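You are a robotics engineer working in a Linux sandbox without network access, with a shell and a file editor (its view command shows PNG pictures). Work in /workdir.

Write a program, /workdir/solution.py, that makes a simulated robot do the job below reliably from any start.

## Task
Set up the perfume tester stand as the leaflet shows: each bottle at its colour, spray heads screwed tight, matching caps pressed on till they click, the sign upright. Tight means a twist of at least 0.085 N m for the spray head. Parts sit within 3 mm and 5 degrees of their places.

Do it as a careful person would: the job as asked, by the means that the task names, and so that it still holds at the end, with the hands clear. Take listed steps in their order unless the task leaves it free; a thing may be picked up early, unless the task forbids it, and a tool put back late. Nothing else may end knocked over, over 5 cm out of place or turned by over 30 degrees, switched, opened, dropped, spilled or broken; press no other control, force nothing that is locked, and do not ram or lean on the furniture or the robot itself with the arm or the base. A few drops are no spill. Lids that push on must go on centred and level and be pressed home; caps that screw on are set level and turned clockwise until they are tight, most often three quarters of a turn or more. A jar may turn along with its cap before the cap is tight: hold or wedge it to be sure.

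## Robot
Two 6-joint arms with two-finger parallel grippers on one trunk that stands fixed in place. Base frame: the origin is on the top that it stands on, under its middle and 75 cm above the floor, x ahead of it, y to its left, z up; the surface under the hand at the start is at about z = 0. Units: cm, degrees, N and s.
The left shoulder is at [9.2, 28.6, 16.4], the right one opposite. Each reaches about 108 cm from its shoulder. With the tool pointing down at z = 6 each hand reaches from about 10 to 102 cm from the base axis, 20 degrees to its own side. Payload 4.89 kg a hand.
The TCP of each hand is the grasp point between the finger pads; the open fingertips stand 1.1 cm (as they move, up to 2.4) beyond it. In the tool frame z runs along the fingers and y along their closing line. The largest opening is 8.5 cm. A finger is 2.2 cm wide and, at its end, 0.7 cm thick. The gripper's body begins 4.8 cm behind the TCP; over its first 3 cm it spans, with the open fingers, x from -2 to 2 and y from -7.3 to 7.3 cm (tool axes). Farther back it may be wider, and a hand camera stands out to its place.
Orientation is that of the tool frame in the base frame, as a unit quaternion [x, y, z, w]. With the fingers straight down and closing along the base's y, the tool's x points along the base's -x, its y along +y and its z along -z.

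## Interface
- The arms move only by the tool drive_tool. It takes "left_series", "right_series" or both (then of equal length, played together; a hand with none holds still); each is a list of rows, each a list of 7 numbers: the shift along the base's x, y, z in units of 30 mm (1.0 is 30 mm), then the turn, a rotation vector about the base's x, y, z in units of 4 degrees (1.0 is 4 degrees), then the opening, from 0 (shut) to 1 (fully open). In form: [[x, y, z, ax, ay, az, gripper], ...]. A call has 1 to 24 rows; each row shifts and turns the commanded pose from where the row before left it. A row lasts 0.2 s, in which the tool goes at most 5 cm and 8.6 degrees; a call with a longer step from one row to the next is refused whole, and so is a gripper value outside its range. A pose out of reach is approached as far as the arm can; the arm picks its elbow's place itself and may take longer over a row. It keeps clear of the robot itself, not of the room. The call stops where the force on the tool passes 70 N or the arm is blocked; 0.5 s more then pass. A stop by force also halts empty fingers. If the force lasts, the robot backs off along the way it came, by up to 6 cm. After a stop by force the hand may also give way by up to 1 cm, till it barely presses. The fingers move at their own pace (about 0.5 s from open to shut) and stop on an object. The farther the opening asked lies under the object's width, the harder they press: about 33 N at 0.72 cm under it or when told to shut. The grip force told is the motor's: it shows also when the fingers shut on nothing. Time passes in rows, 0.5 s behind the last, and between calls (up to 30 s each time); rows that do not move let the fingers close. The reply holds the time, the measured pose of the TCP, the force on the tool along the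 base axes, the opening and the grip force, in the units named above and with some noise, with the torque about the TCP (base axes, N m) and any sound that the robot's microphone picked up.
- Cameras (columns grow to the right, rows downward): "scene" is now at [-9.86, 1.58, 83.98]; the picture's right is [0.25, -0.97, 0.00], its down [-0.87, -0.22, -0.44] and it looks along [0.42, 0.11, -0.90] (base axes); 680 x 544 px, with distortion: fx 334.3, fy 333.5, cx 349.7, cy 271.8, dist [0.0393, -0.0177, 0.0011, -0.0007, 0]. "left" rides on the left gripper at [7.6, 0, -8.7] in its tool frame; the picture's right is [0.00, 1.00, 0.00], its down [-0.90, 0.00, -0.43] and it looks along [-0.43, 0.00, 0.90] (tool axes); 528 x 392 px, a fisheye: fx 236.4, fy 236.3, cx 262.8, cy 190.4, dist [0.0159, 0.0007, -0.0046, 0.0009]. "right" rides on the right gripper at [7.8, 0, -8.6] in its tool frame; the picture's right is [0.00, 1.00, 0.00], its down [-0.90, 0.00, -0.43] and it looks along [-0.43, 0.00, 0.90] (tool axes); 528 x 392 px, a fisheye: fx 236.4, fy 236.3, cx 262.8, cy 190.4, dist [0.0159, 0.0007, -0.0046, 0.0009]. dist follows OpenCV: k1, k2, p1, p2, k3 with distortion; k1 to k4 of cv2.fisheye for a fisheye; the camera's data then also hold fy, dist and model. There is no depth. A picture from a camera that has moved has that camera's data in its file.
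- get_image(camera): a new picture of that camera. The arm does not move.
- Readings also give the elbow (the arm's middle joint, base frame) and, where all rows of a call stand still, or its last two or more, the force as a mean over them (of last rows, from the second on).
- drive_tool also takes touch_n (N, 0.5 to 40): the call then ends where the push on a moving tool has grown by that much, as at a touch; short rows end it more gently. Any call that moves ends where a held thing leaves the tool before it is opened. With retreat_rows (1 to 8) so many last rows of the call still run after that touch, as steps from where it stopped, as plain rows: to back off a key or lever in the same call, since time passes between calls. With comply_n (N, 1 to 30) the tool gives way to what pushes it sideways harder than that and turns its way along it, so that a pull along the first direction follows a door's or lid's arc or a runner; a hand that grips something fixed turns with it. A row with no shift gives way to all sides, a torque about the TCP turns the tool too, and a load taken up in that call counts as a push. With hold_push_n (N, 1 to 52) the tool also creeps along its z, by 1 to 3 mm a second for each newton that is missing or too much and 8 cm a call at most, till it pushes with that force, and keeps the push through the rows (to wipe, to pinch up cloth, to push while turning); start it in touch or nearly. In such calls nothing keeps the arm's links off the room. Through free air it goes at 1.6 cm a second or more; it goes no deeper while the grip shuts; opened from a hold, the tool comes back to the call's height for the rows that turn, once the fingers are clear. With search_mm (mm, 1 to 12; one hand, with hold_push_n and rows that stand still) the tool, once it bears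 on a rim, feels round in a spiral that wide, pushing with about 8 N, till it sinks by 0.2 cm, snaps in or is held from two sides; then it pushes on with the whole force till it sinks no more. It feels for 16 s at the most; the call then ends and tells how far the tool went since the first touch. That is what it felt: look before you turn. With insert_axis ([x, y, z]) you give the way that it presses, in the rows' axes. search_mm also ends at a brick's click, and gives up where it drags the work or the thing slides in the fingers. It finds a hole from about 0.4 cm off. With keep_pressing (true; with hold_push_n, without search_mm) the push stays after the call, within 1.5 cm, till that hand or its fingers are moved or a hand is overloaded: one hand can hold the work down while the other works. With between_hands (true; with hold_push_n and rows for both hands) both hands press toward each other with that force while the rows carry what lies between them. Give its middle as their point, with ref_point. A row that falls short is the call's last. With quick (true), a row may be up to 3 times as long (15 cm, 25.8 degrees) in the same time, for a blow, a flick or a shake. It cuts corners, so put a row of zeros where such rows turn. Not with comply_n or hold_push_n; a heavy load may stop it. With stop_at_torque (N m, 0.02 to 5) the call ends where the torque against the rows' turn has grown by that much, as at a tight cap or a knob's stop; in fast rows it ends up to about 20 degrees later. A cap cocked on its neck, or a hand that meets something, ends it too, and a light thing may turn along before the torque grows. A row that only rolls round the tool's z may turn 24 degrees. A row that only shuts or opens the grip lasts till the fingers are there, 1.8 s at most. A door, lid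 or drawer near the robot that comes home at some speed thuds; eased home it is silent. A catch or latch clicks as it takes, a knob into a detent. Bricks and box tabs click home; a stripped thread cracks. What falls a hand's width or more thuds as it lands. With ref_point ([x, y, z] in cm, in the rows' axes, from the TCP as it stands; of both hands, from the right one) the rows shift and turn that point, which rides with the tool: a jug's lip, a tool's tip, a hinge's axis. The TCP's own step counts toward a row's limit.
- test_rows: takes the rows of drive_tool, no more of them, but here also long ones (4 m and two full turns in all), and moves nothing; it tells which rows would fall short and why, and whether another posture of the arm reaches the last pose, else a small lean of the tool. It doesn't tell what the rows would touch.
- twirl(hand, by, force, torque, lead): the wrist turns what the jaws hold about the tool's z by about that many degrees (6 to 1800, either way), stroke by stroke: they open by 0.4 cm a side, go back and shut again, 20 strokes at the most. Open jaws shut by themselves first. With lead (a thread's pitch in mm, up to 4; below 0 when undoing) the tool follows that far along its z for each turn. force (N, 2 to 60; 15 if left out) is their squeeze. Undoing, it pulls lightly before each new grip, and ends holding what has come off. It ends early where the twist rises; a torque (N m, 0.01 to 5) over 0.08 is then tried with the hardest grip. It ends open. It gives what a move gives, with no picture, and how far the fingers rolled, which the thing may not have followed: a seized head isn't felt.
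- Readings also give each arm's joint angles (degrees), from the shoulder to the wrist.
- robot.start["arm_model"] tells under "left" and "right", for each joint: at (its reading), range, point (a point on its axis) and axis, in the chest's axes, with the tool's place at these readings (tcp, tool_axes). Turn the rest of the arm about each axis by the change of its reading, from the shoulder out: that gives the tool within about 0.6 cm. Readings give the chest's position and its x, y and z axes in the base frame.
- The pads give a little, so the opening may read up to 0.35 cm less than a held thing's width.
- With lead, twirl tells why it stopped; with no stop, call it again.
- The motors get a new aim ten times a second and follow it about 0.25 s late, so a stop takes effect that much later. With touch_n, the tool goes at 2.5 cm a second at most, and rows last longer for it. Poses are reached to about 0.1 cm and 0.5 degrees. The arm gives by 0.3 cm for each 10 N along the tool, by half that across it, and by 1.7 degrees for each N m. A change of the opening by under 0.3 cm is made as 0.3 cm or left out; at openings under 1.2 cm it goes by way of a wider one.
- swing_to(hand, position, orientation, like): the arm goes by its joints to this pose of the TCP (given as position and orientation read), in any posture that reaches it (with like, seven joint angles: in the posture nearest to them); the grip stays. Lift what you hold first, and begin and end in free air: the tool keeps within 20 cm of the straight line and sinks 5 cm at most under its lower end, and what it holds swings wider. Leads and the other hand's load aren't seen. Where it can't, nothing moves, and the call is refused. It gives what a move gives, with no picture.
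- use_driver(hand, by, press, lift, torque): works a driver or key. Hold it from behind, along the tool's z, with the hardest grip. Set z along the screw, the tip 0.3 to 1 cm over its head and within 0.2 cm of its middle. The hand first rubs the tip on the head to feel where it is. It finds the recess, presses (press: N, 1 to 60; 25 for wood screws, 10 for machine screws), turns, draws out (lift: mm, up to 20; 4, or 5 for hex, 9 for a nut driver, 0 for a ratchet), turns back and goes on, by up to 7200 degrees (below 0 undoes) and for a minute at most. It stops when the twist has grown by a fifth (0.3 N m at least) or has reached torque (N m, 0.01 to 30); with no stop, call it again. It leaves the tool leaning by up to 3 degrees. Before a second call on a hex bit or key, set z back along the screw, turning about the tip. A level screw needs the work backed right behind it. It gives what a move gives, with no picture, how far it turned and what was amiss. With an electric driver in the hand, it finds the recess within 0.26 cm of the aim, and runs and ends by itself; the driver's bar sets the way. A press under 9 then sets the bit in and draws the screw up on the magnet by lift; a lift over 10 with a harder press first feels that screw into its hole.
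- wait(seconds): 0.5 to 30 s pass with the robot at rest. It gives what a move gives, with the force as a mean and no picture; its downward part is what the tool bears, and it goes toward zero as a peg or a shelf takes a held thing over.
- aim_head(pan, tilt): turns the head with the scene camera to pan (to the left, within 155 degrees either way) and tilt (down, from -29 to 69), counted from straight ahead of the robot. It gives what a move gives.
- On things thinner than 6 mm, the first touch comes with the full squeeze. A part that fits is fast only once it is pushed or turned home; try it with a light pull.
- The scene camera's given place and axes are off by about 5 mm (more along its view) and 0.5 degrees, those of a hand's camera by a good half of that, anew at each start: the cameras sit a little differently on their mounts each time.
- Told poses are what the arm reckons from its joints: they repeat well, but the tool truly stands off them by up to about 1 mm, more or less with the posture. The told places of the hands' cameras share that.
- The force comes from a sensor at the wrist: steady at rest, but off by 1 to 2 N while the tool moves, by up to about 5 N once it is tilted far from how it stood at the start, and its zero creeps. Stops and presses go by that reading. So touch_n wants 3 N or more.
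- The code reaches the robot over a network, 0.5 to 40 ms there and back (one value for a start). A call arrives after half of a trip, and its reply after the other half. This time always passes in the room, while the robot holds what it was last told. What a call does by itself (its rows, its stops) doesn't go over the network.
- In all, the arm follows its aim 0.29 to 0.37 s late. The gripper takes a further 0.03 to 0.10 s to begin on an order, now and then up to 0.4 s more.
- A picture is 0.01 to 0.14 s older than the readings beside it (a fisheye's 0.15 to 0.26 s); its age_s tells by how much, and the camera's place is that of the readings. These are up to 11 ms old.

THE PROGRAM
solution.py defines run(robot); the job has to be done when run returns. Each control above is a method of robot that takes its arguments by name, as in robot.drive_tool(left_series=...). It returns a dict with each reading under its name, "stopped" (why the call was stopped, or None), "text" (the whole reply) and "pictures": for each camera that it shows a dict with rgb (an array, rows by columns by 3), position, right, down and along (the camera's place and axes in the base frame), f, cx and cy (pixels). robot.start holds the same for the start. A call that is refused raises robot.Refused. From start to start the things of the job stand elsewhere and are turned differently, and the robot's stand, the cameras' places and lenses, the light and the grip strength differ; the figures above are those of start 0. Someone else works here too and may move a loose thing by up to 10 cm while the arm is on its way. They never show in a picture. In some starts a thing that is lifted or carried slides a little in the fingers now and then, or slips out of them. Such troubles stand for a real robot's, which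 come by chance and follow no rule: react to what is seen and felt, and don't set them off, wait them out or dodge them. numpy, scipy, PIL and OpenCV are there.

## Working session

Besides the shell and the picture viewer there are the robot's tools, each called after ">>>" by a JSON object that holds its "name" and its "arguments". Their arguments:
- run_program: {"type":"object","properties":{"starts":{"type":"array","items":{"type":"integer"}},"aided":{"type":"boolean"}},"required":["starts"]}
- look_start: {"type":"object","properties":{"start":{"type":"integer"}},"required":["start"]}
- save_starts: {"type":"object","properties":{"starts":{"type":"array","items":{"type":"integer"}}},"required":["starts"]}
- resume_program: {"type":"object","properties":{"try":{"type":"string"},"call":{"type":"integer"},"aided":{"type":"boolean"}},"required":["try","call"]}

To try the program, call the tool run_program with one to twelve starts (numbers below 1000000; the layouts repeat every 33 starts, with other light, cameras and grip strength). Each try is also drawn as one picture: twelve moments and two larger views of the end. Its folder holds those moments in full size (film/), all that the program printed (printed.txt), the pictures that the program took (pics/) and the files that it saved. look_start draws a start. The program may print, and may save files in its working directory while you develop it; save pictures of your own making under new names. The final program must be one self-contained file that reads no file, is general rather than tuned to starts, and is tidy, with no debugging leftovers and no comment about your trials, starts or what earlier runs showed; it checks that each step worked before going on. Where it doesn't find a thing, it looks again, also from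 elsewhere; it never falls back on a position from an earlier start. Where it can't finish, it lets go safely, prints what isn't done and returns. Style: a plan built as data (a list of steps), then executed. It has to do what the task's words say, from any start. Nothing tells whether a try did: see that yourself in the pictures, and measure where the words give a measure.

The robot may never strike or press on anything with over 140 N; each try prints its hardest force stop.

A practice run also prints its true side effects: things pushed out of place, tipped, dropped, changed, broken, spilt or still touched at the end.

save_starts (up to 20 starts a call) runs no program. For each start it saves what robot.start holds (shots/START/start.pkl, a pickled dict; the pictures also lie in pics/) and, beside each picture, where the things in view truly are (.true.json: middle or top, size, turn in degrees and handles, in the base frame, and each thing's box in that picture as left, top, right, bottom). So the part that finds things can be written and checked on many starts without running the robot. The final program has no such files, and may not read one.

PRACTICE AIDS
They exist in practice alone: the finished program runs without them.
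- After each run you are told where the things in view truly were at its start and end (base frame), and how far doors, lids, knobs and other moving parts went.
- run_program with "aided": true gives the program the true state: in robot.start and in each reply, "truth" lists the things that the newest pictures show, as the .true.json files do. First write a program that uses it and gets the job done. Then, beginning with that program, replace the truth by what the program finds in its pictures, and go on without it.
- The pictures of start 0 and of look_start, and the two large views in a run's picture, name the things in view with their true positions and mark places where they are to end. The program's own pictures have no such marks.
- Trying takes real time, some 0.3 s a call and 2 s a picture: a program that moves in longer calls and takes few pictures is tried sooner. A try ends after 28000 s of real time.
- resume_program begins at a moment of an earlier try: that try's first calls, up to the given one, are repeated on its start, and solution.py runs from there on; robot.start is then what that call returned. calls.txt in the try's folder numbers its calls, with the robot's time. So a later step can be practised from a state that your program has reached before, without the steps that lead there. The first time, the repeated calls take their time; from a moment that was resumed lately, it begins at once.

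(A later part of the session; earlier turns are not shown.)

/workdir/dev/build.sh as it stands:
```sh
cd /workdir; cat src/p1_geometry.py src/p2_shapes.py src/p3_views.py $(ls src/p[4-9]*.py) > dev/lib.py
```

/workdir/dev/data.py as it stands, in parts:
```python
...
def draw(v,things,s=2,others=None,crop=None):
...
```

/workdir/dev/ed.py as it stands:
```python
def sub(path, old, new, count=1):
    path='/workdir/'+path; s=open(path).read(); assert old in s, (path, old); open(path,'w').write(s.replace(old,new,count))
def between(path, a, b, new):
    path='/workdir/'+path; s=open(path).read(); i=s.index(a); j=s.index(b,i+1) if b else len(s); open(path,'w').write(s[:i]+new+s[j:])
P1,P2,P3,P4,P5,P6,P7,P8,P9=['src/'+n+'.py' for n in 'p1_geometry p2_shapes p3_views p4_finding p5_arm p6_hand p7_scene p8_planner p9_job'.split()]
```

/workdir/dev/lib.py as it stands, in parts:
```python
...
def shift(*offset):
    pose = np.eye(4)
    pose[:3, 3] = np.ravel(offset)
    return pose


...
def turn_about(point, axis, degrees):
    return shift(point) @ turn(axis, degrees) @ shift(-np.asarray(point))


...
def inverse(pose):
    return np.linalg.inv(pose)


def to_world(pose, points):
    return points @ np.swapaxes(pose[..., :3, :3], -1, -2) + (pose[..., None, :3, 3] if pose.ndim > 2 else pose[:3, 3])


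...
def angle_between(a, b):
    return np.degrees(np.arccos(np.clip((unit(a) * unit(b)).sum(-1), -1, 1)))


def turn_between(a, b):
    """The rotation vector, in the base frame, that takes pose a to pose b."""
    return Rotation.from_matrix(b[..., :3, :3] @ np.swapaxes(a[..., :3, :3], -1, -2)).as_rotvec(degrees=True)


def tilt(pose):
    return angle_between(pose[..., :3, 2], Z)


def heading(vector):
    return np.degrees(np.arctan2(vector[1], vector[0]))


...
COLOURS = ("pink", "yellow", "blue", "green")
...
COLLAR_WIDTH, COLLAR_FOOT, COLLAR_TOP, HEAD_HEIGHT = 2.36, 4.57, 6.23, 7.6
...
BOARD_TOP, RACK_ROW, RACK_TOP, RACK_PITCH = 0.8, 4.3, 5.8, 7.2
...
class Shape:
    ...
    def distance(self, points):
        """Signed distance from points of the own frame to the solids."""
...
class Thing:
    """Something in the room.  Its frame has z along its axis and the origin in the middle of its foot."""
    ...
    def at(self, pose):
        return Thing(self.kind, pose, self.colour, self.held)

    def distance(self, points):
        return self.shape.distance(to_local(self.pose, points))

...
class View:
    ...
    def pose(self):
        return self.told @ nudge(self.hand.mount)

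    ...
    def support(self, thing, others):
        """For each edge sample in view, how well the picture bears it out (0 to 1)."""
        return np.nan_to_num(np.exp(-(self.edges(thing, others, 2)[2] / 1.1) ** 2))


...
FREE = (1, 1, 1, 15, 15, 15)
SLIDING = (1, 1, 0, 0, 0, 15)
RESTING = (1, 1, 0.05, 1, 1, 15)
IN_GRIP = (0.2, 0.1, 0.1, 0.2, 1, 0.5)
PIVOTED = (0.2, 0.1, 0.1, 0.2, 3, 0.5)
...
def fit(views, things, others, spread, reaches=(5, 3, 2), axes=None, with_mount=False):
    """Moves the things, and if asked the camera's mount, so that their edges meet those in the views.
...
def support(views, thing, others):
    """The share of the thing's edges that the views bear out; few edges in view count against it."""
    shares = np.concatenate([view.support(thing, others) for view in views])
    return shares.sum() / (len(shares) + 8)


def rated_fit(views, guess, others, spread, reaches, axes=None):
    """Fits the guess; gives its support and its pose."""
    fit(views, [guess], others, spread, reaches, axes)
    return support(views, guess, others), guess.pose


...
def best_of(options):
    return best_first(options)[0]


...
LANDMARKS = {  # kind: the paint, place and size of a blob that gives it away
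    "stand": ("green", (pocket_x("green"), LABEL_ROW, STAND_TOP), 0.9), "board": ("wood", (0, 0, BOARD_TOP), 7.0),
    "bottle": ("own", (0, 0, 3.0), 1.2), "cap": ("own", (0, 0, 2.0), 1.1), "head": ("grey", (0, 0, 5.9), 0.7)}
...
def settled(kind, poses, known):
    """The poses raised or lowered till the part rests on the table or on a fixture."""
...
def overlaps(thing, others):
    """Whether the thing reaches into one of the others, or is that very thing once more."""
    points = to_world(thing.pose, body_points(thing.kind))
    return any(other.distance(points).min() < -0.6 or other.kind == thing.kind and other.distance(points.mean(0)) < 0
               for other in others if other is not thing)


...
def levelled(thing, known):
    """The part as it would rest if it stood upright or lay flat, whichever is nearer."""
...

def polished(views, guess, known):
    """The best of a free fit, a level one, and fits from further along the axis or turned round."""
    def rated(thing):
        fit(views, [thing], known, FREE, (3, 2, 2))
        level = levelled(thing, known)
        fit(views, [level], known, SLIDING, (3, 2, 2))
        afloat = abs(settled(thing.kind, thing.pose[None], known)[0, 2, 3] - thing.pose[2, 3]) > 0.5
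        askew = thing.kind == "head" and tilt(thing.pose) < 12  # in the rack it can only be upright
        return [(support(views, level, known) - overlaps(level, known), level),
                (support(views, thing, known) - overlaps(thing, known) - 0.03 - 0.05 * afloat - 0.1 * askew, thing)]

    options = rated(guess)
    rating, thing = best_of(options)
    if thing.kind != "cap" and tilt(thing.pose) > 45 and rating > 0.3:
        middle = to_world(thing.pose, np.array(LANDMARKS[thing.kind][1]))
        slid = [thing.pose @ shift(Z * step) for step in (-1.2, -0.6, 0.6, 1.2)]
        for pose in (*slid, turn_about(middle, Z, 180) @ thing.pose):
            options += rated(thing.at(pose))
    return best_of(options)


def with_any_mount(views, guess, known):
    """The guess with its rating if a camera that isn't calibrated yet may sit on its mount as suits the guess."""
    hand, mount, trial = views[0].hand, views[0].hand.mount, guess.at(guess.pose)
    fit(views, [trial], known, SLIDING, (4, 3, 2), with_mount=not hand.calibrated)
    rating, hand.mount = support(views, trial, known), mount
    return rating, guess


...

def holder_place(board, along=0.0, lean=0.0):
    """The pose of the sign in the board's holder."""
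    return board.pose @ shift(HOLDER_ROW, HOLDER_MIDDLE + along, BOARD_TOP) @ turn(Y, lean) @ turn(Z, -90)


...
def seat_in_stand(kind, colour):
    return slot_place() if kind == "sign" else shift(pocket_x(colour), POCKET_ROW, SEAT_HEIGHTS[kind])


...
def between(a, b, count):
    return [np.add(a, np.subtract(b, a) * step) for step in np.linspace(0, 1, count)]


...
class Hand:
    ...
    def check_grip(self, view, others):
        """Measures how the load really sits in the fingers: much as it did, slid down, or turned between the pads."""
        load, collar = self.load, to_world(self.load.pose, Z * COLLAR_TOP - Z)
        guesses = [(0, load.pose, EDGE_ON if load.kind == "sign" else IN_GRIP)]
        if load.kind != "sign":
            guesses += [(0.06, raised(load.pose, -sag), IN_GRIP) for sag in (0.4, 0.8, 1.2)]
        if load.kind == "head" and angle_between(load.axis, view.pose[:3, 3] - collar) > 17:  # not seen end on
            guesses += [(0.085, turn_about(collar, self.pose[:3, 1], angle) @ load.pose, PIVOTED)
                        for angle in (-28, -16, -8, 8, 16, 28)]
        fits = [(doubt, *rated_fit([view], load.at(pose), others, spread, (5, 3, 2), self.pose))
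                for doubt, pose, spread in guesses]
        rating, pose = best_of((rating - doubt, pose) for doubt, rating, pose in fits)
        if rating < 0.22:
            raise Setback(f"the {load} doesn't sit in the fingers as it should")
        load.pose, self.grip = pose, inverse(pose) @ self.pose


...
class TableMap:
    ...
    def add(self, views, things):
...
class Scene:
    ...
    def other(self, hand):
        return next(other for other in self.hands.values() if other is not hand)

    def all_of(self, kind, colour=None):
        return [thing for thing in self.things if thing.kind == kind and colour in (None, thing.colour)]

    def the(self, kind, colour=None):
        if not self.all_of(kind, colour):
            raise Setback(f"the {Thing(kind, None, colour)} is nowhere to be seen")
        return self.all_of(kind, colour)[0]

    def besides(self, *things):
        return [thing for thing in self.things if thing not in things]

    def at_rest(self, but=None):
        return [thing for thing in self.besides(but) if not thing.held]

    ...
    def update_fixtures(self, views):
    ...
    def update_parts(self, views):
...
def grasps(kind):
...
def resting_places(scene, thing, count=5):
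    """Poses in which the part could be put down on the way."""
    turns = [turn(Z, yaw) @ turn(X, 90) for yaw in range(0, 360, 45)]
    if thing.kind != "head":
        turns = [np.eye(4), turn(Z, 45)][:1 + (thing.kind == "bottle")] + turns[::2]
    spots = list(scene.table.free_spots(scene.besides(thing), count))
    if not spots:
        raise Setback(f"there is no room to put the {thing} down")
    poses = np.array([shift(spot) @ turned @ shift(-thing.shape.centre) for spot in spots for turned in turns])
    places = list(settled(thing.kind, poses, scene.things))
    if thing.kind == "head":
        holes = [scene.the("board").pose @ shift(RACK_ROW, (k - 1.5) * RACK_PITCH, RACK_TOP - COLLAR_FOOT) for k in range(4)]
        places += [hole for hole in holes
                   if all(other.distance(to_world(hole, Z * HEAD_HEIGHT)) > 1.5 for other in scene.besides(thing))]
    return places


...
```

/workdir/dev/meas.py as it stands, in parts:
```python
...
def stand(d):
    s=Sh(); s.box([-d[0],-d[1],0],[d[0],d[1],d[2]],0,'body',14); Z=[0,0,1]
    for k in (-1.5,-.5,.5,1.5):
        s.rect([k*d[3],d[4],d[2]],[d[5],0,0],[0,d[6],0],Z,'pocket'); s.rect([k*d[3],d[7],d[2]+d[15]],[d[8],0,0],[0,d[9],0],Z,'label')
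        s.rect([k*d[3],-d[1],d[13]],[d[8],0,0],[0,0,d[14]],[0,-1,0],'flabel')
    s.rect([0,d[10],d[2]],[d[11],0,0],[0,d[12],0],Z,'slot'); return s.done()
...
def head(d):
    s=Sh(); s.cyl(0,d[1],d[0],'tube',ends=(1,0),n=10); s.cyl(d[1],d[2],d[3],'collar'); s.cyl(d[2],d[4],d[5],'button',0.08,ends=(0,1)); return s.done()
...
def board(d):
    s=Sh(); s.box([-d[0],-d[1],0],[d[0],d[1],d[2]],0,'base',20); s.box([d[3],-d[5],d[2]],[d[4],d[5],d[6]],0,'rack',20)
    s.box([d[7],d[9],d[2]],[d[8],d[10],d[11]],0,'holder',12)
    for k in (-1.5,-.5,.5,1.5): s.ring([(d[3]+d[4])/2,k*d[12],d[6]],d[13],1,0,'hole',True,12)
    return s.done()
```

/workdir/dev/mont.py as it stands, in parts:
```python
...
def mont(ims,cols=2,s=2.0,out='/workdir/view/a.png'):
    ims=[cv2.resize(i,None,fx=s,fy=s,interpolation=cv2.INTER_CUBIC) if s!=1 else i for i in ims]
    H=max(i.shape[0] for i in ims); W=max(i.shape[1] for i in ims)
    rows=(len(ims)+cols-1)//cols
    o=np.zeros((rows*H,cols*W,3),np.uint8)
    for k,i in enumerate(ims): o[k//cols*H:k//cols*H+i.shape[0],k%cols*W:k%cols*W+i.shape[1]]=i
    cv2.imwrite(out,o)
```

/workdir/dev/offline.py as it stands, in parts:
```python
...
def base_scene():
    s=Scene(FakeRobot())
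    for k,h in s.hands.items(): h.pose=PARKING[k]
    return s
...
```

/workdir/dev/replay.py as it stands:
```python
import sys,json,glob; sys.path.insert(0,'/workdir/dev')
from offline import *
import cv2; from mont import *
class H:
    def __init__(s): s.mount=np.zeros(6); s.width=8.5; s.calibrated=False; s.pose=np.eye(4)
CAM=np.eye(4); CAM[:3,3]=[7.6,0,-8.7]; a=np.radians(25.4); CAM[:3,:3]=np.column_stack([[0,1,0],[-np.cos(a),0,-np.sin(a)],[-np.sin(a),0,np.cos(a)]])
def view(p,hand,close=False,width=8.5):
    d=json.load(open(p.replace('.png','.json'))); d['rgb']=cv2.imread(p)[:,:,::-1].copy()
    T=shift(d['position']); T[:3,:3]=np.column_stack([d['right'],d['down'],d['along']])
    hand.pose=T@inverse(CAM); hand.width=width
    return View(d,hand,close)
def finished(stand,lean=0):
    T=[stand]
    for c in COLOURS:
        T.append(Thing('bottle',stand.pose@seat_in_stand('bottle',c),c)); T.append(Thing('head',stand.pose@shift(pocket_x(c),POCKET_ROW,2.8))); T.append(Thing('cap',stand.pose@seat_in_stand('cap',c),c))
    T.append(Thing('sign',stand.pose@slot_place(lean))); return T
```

View /workdir/view/a.png

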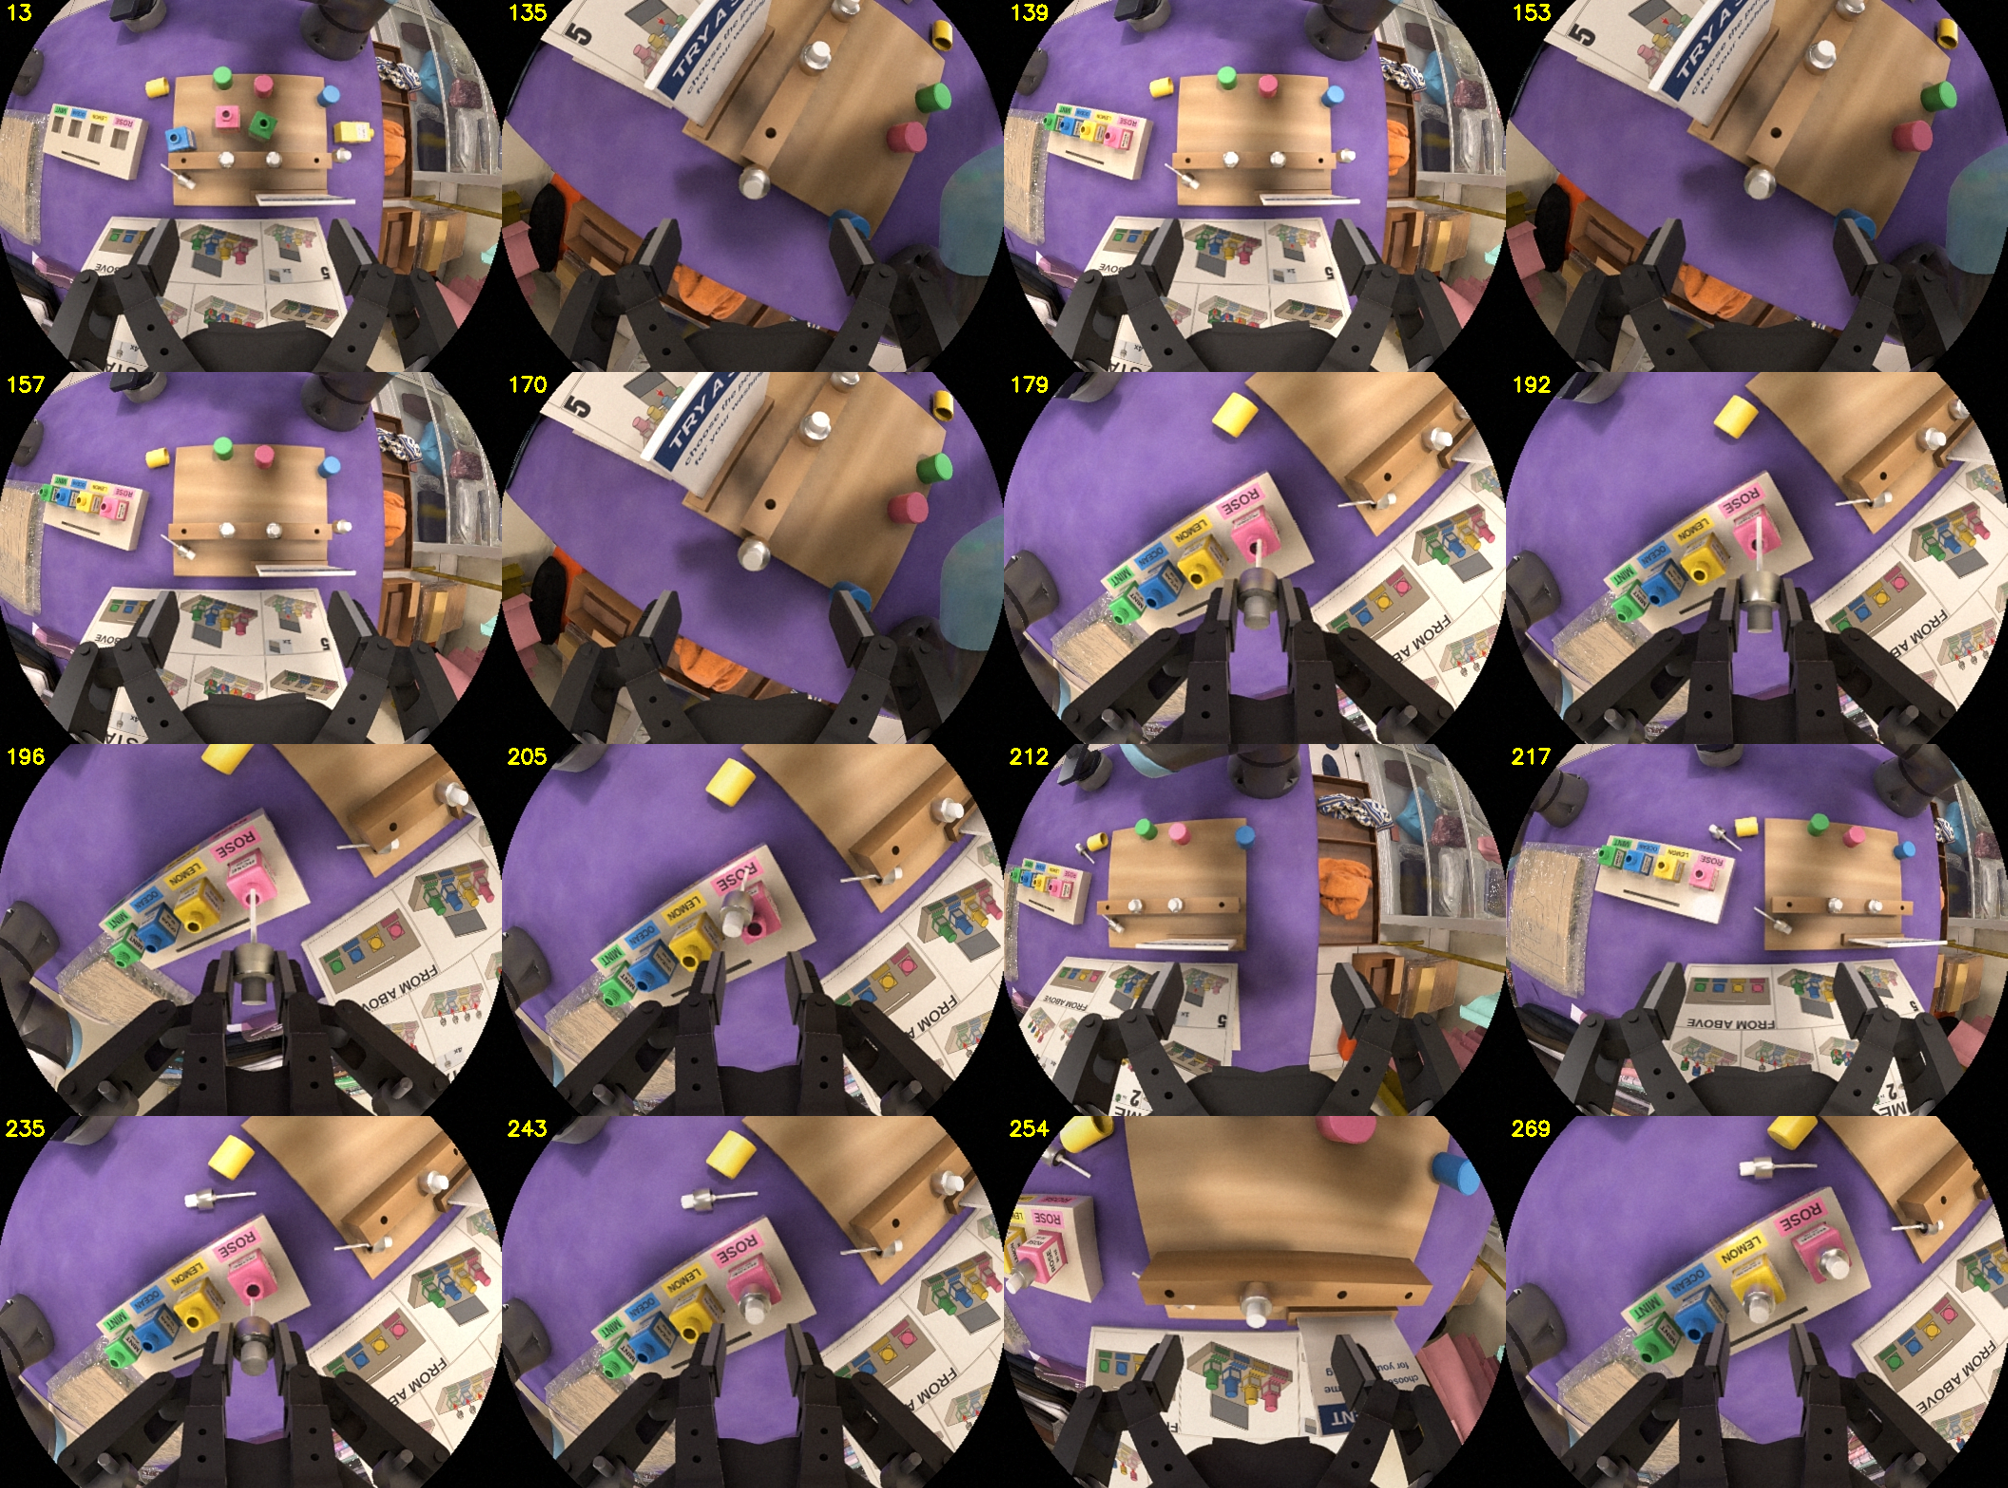

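```bash
cd /workdir/dev; cat > t_3004.py <<'EOF'
from replay import *
for r in ('039_start3004','038_start2014'):
    P=sorted(glob.glob('/workdir/runs/%s/pics/*_left.png'%r))
    h=H(); cal=[view(p,h) for p in P[1:11]]
    s=base_scene(); s.update_fixtures(cal[:7]); st=s.the('stand'); b=s.the('board'); s.table.add(cal[:7],s.at_rest())
    fit(cal,[st,b],s.at_rest(),SLIDING,(8,6,4,3,2,1.5),with_mount=True); h.calibrated=True
    s.update_parts(cal[:7]); t=min(s.all_of('head'),key=lambda t:np.linalg.norm(t.centre-[34,38.4,4.8])); O=s.besides(t)
    print(r,'found',t.centre,tilt(t.pose),support(cal[:7],t,O))
    for lean in (0,6,12):
        g=t.at(turn_about(to_world(t.pose,Z*5.4),X,-lean)@t.pose); fit(cal[:7],[g],O,FREE,(3,2,2)); print('  free from',lean,g.centre,round(tilt(g.pose),1),round(heading(g.axis)),round(support(cal[:7],g,O),2))
    if '3004' in r:
        ims=[]
        for k in (135,153,170):
            v=view('/workdir/runs/%s/pics/%03d_left.png'%(r,k),h,True)
            for q in (t.at(t.pose),g.at(g.pose),levelled(g,O)): print('  close',k,round(rated_fit([v],q,O,RESTING,(8,5,3,2))[0],2),q.centre,round(tilt(q.pose),1))
        pickle.dump((h.mount,[(t.kind,t.colour,t.pose) for t in s.things]),open('/tmp/s3004.pkl','wb'))
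        for k in (179,192,196,235):
            v=view('/workdir/runs/%s/pics/%03d_left.png'%(r,k),h,True,2.3); G=grasps('head')[11]
            load=Thing('head',h.pose@inverse(G.pose),held=True); collar=to_world(load.pose,Z*COLLAR_TOP-Z); out=[]
            for a in (-40,-28,-16,-8,0,8,16,28,40):
                q=load.at(turn_about(collar,h.pose[:3,1],a)@load.pose); x=rated_fit([v],q,[st],PIVOTED if a else IN_GRIP,(5,3,2),h.pose)[0]
                out.append((x,a,(turn_between(load.pose,q.pose)@h.pose[:3,:3])[1],q))
            print(k,G.lean,'hand tilt %.0f'%(180-tilt(h.pose)),' '.join('%d>%.0f:%.2f'%(a,b,x) for x,a,b,_ in out))
            ims.append(draw(v,[max(out,key=lambda o:o[0])[3]],4,[st])[500:1200,800:1300])
        mont(ims,4,1)
EOF
python t_3004.py
```

```text
039_start3004 found [33.92 38.98  5.03] 0.00011459665254114654 0.6064486534741891
  free from 0 [33.98 38.71  4.81] 7.8 95 0.66
  free from 6 [33.88 38.85  4.8 ] 5.0 76 0.64
  free from 12 [33.95 38.54  4.84] 11.5 91 0.7
  close 135 0.43 [33.99 38.97  5.03] 0.1
  close 135 0.64 [33.93 38.55  4.84] 11.6
  close 135 0.43 [33.98 38.95  5.03] 0.1
  close 153 0.49 [33.96 39.    5.03] 0.1
  close 153 0.65 [33.93 38.55  4.84] 11.6
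  close 153 0.5 [33.96 38.98  5.03] 0.1
  close 170 0.43 [33.92 39.01  5.03] 0.1
  close 170 0.66 [33.9  38.56  4.84] 11.6
  close 170 0.44 [33.92 39.    5.03] 0.1
179 45 hand tilt 0 -40>-38:0.51 -28>-29:0.45 -16>-17:0.40 -8>-9:0.37 0>-0:0.44 8>8:0.37 16>16:0.35 28>29:0.41 40>39:0.43
192 45 hand tilt 1 -40>-39:0.58 -28>-27:0.60 -16>-15:0.66 -8>-9:0.72 0>-0:0.73 8>7:0.58 16>16:0.65 28>28:0.56 40>40:0.57
196 45 hand tilt 16 -40>-38:0.61 -28>-27:0.59 -16>-15:0.69 -8>-9:0.68 0>-0:0.65 8>7:0.54 16>16:0.57 28>28:0.53 40>40:0.57
235 45 hand tilt 0 -40>-39:0.60 -28>-28:0.57 -16>-15:0.49 -8>-7:0.44 0>0:0.47 8>8:0.44 16>16:0.43 28>27:0.46 40>39:0.45
038_start2014 found [34.06 38.82  5.03] 0.00011459665254114654 0.5740446461215409
  free from 0 [34.08 38.63  4.85] 5.8 90 0.62
  free from 6 [34.03 38.49  4.86] 9.4 84 0.6
  free from 12 [34.1  38.36  4.87] 12.6 92 0.62
```

View /workdir/view/a.png

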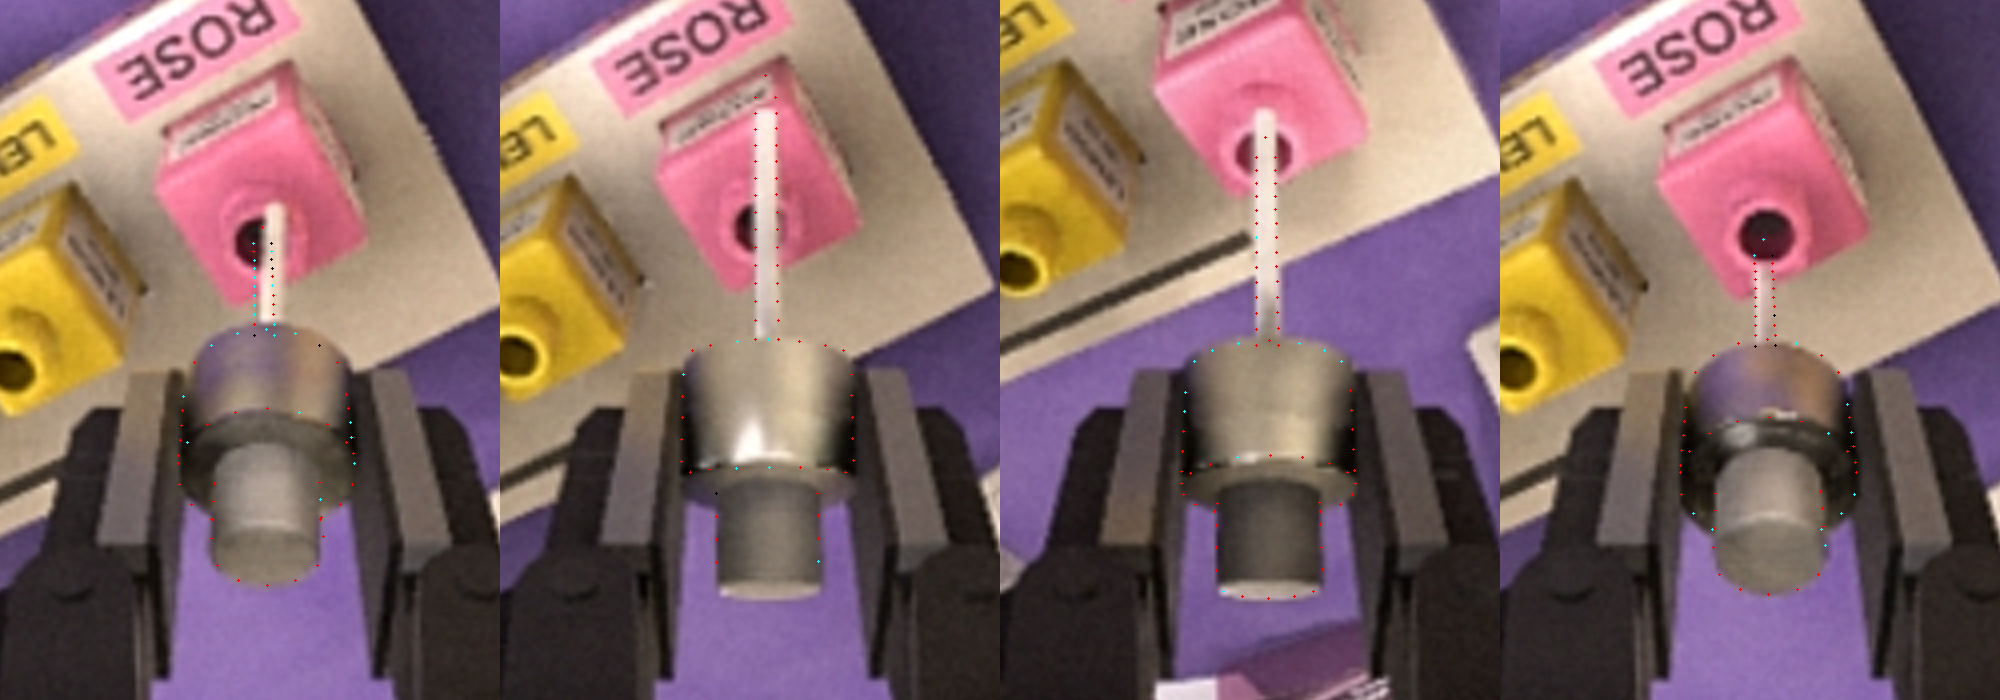

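```bash
cd /workdir/dev; python - <<'EOF'
from ed import *
between(P4,'def polished(','def with_any_mount','''def in_hole(head, known):
    """Whether the spray head's collar is over a hole of the rack or over a bottle's neck in the stand."""
    places = [place for board in known if board.kind == "board" for place in rack_places(board)]
    places += [stand.pose @ seat_in_stand("head", colour) for stand in known if stand.kind == "stand" for colour in COLOURS]
    return any(np.linalg.norm((place - head.pose)[:2] @ (0, 0, COLLAR_FOOT, 1)) < 0.8 for place in places)


def polished(views, guess, known):
    """The best of a free fit, a level one, and fits from further along the axis, turned round or leaning."""
    def rated(thing):
        fit(views, [thing], known, FREE, (3, 2, 2))
        level = levelled(thing, known)
        fit(views, [level], known, SLIDING, (3, 2, 2))
        afloat = abs(settled(thing.kind, thing.pose[None], known)[0, 2, 3] - thing.pose[2, 3]) > 0.5
        askew = thing.kind == "head" and tilt(thing.pose) < 12 and in_hole(thing, known)
        return [(support(views, level, known) - overlaps(level, known) - 0.1 * hangs(level), level),
                (support(views, thing, known) - overlaps(thing, known) - 0.03 - 0.05 * afloat - 0.1 * askew, thing)]

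    def hangs(thing):  # a spray head is upright in a hole, and leans where it hangs by its collar on an edge
        return thing.kind == "head" and tilt(thing.pose) < 20 and not in_hole(thing, known)

    options = rated(guess)
    rating, thing = best_of(options)
    middle, poses = to_world(thing.pose, np.array(LANDMARKS[thing.kind][1])), []
    if thing.kind != "cap" and tilt(thing.pose) > 45:
        poses = [*(thing.pose @ shift(Z * step) for step in (-1.2, -0.6, 0.6, 1.2)), turn_about(middle, Z, 180) @ thing.pose]
    elif hangs(thing):
        poses = [turn_about(middle, axis, 8) @ thing.pose for axis in (X, Y, -X, -Y)]
    return best_of(options + [option for pose in poses if rating > 0.3 for option in rated(thing.at(pose))])


''')
sub(P4,'def holder_place(','''def rack_places(board):
    """The poses of a spray head in the holes of the board's rack."""
    return [board.pose @ shift(RACK_ROW, (k - 1.5) * RACK_PITCH, RACK_TOP - COLLAR_FOOT) for k in range(4)]


def holder_place(''')
between(P8,'        holes = [scene.the("board")','                   if all(other.distance(to_world(hole','''        places += [hole for hole in rack_places(scene.the("board"))
''')
sub(P6,'(-28, -16, -8, 8, 16, 28)','(-40, -28, -16, -8, 8, 16, 28, 40)')
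EOF
sh build.sh; awk 'length>128' lib.py; diff final_v3.py lib.py | tail -20
cat > t_heads.py <<'EOF'
from replay import *
import final_v3 as old
from multiprocessing import Pool
def one(r):
    P=sorted(glob.glob(r+'/pics/*_left.png'))
    h=H(); cal=[view(p,h) for p in P[1:11]]
    s=base_scene(); s.update_fixtures(cal[:7]); st=s.the('stand'); b=s.the('board'); s.table.add(cal[:7],s.at_rest())
    fit(cal,[st,b],s.at_rest(),SLIDING,(8,6,4,3,2,1.5),with_mount=True); h.calibrated=True
    res=[]; new=lib.polished
    for f in (old.polished,new):
        lib.polished=f; s.things=[st,b]; s.update_parts(cal[:7]); res.append(list(s.things))
    lib.polished=new; out=r[14:]+' %d/%d'%tuple(map(len,res))
    for t in res[1]:
        o=min([o for o in res[0] if str(o)==str(t)],key=lambda o:np.linalg.norm(o.centre-t.centre),default=None)
        if o is None or np.linalg.norm(o.centre-t.centre)>0.03 or angle_between(o.axis,t.axis)>1: out+=' | %s %s tilt %.0f was %s'%(t,t.centre,tilt(t.pose),o and (o.centre,round(tilt(o.pose))))
    return out
R=sorted(glob.glob('/workdir/runs/03[289]_*')); R=[r for r in R if '2013' not in r]
with Pool(2) as p:
    for x in p.imap(one,R[::-1]): print(x,flush=True)
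EOF
OMP_NUM_THREADS=1 timeout 570 python t_heads.py
```

```text
>     if thing.kind != "cap" and tilt(thing.pose) > 45:
>         poses = [*(thing.pose @ shift(Z * step) for step in (-1.2, -0.6, 0.6, 1.2)), turn_about(middle, Z, 180) @ thing.pose]
>     elif hangs(thing):
>         poses = [turn_about(middle, axis, 8) @ thing.pose for axis in (X, Y, -X, -Y)]
>     return best_of(options + [option for pose in poses if rating > 0.3 for option in rated(thing.at(pose))])
723a734,738
> def rack_places(board):
>     """The poses of a spray head in the holes of the board's rack."""
>     return [board.pose @ shift(RACK_ROW, (k - 1.5) * RACK_PITCH, RACK_TOP - COLLAR_FOOT) for k in range(4)]
> 
> 
1048c1063
<                         for angle in (-28, -16, -8, 8, 16, 28)]
---
>                         for angle in (-40, -28, -16, -8, 8, 16, 28, 40)]
1524,1525c1539
<         holes = [scene.the("board").pose @ shift(RACK_ROW, (k - 1.5) * RACK_PITCH, RACK_TOP - COLLAR_FOOT) for k in range(4)]
<         places += [hole for hole in holes
---
>         places += [hole for hole in rack_places(scene.the("board"))
039_start3034 15/15
039_start3033 15/15
039_start3031 15/15
039_start3030 15/15
039_start3028 15/15
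039_start3027 15/15
039_start3025 15/15
039_start3024 15/15
039_start3022 15/15
039_start3009 15/15
039_start3004 15/15 | spray head [33.95 38.53  4.84] tilt 12 was (array([33.92, 38.98,  5.03]), 0)
039_start3003 15/15
038_start2031 15/15
038_start2029 15/15
038_start2028 15/15
038_start2026 15/15
038_start2025 15/15
038_start2023 15/15
038_start2020 15/15
038_start2019 15/15
038_start2017 15/15
038_start2016 15/15
038_start2014 15/15 | spray head [34.08 38.36  4.87] tilt 12 was (array([34.06, 38.82,  5.03]), 0)
032_start1032 15/15
```

```bash
cd /workdir && diff solution.py dev/final_v3.py && echo same_as_v3; diff solution.py dev/lib.py; wc -l solution.py dev/lib.py; ls runs | tail -5
```

```text
same_as_v3
653a654,660
> def in_hole(head, known):
>     """Whether the spray head's collar is over a hole of the rack or over a bottle's neck in the stand."""
>     places = [place for board in known if board.kind == "board" for place in rack_places(board)]
>     places += [stand.pose @ seat_in_stand("head", colour) for stand in known if stand.kind == "stand" for colour in COLOURS]
>     return any(np.linalg.norm((place - head.pose)[:2] @ (0, 0, COLLAR_FOOT, 1)) < 0.8 for place in places)
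> 
> 
655c662
<     """The best of a free fit, a level one, and fits from further along the axis or turned round."""
---
>     """The best of a free fit, a level one, and fits from further along the axis, turned round or leaning."""
661,662c668,669
<         askew = thing.kind == "head" and tilt(thing.pose) < 12  # in the rack it can only be upright
<         return [(support(views, level, known) - overlaps(level, known), level),
---
>         askew = thing.kind == "head" and tilt(thing.pose) < 12 and in_hole(thing, known)
>         return [(support(views, level, known) - overlaps(level, known) - 0.1 * hangs(level), level),
664a672,674
>     def hangs(thing):  # a spray head is upright in a hole, and leans where it hangs by its collar on an edge
>         return thing.kind == "head" and tilt(thing.pose) < 20 and not in_hole(thing, known)
> 
667,672c677,682
<     if thing.kind != "cap" and tilt(thing.pose) > 45 and rating > 0.3:
<         middle = to_world(thing.pose, np.array(LANDMARKS[thing.kind][1]))
<         slid = [thing.pose @ shift(Z * step) for step in (-1.2, -0.6, 0.6, 1.2)]
<         for pose in (*slid, turn_about(middle, Z, 180) @ thing.pose):
<             options += rated(thing.at(pose))
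<     return best_of(options)
---
>     middle, poses = to_world(thing.pose, np.array(LANDMARKS[thing.kind][1])), []
>     if thing.kind != "cap" and tilt(thing.pose) > 45:
>         poses = [*(thing.pose @ shift(Z * step) for step in (-1.2, -0.6, 0.6, 1.2)), turn_about(middle, Z, 180) @ thing.pose]
>     elif hangs(thing):
>         poses = [turn_about(middle, axis, 8) @ thing.pose for axis in (X, Y, -X, -Y)]
>     return best_of(options + [option for pose in poses if rating > 0.3 for option in rated(thing.at(pose))])
723a734,738
> def rack_places(board):
>     """The poses of a spray head in the holes of the board's rack."""
>     return [board.pose @ shift(RACK_ROW, (k - 1.5) * RACK_PITCH, RACK_TOP - COLLAR_FOOT) for k in range(4)]
> 
> 
1048c1063
<                         for angle in (-28, -16, -8, 8, 16, 28)]
---
>                         for angle in (-40, -28, -16, -8, 8, 16, 28, 40)]
1524,1525c1539
<         holes = [scene.the("board").pose @ shift(RACK_ROW, (k - 1.5) * RACK_PITCH, RACK_TOP - COLLAR_FOOT) for k in range(4)]
<         places += [hole for hole in holes
---
>         places += [hole for hole in rack_places(scene.the("board"))
  1959 solution.py
  1973 dev/lib.py
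  3932 total
039_start3028
039_start3030
039_start3031
039_start3033
039_start3034
```

```bash
cd /workdir && cp dev/lib.py solution.py && cp dev/lib.py dev/final_v4.py && python -m py_compile solution.py && awk 'length>128' solution.py | wc -l && (python -m pyflakes solution.py 2>&1 | head); grep -n "open(\|truth\|imwrite\|pickle" solution.py | head
```

```text
0
python3.13: No module named pyflakes
```

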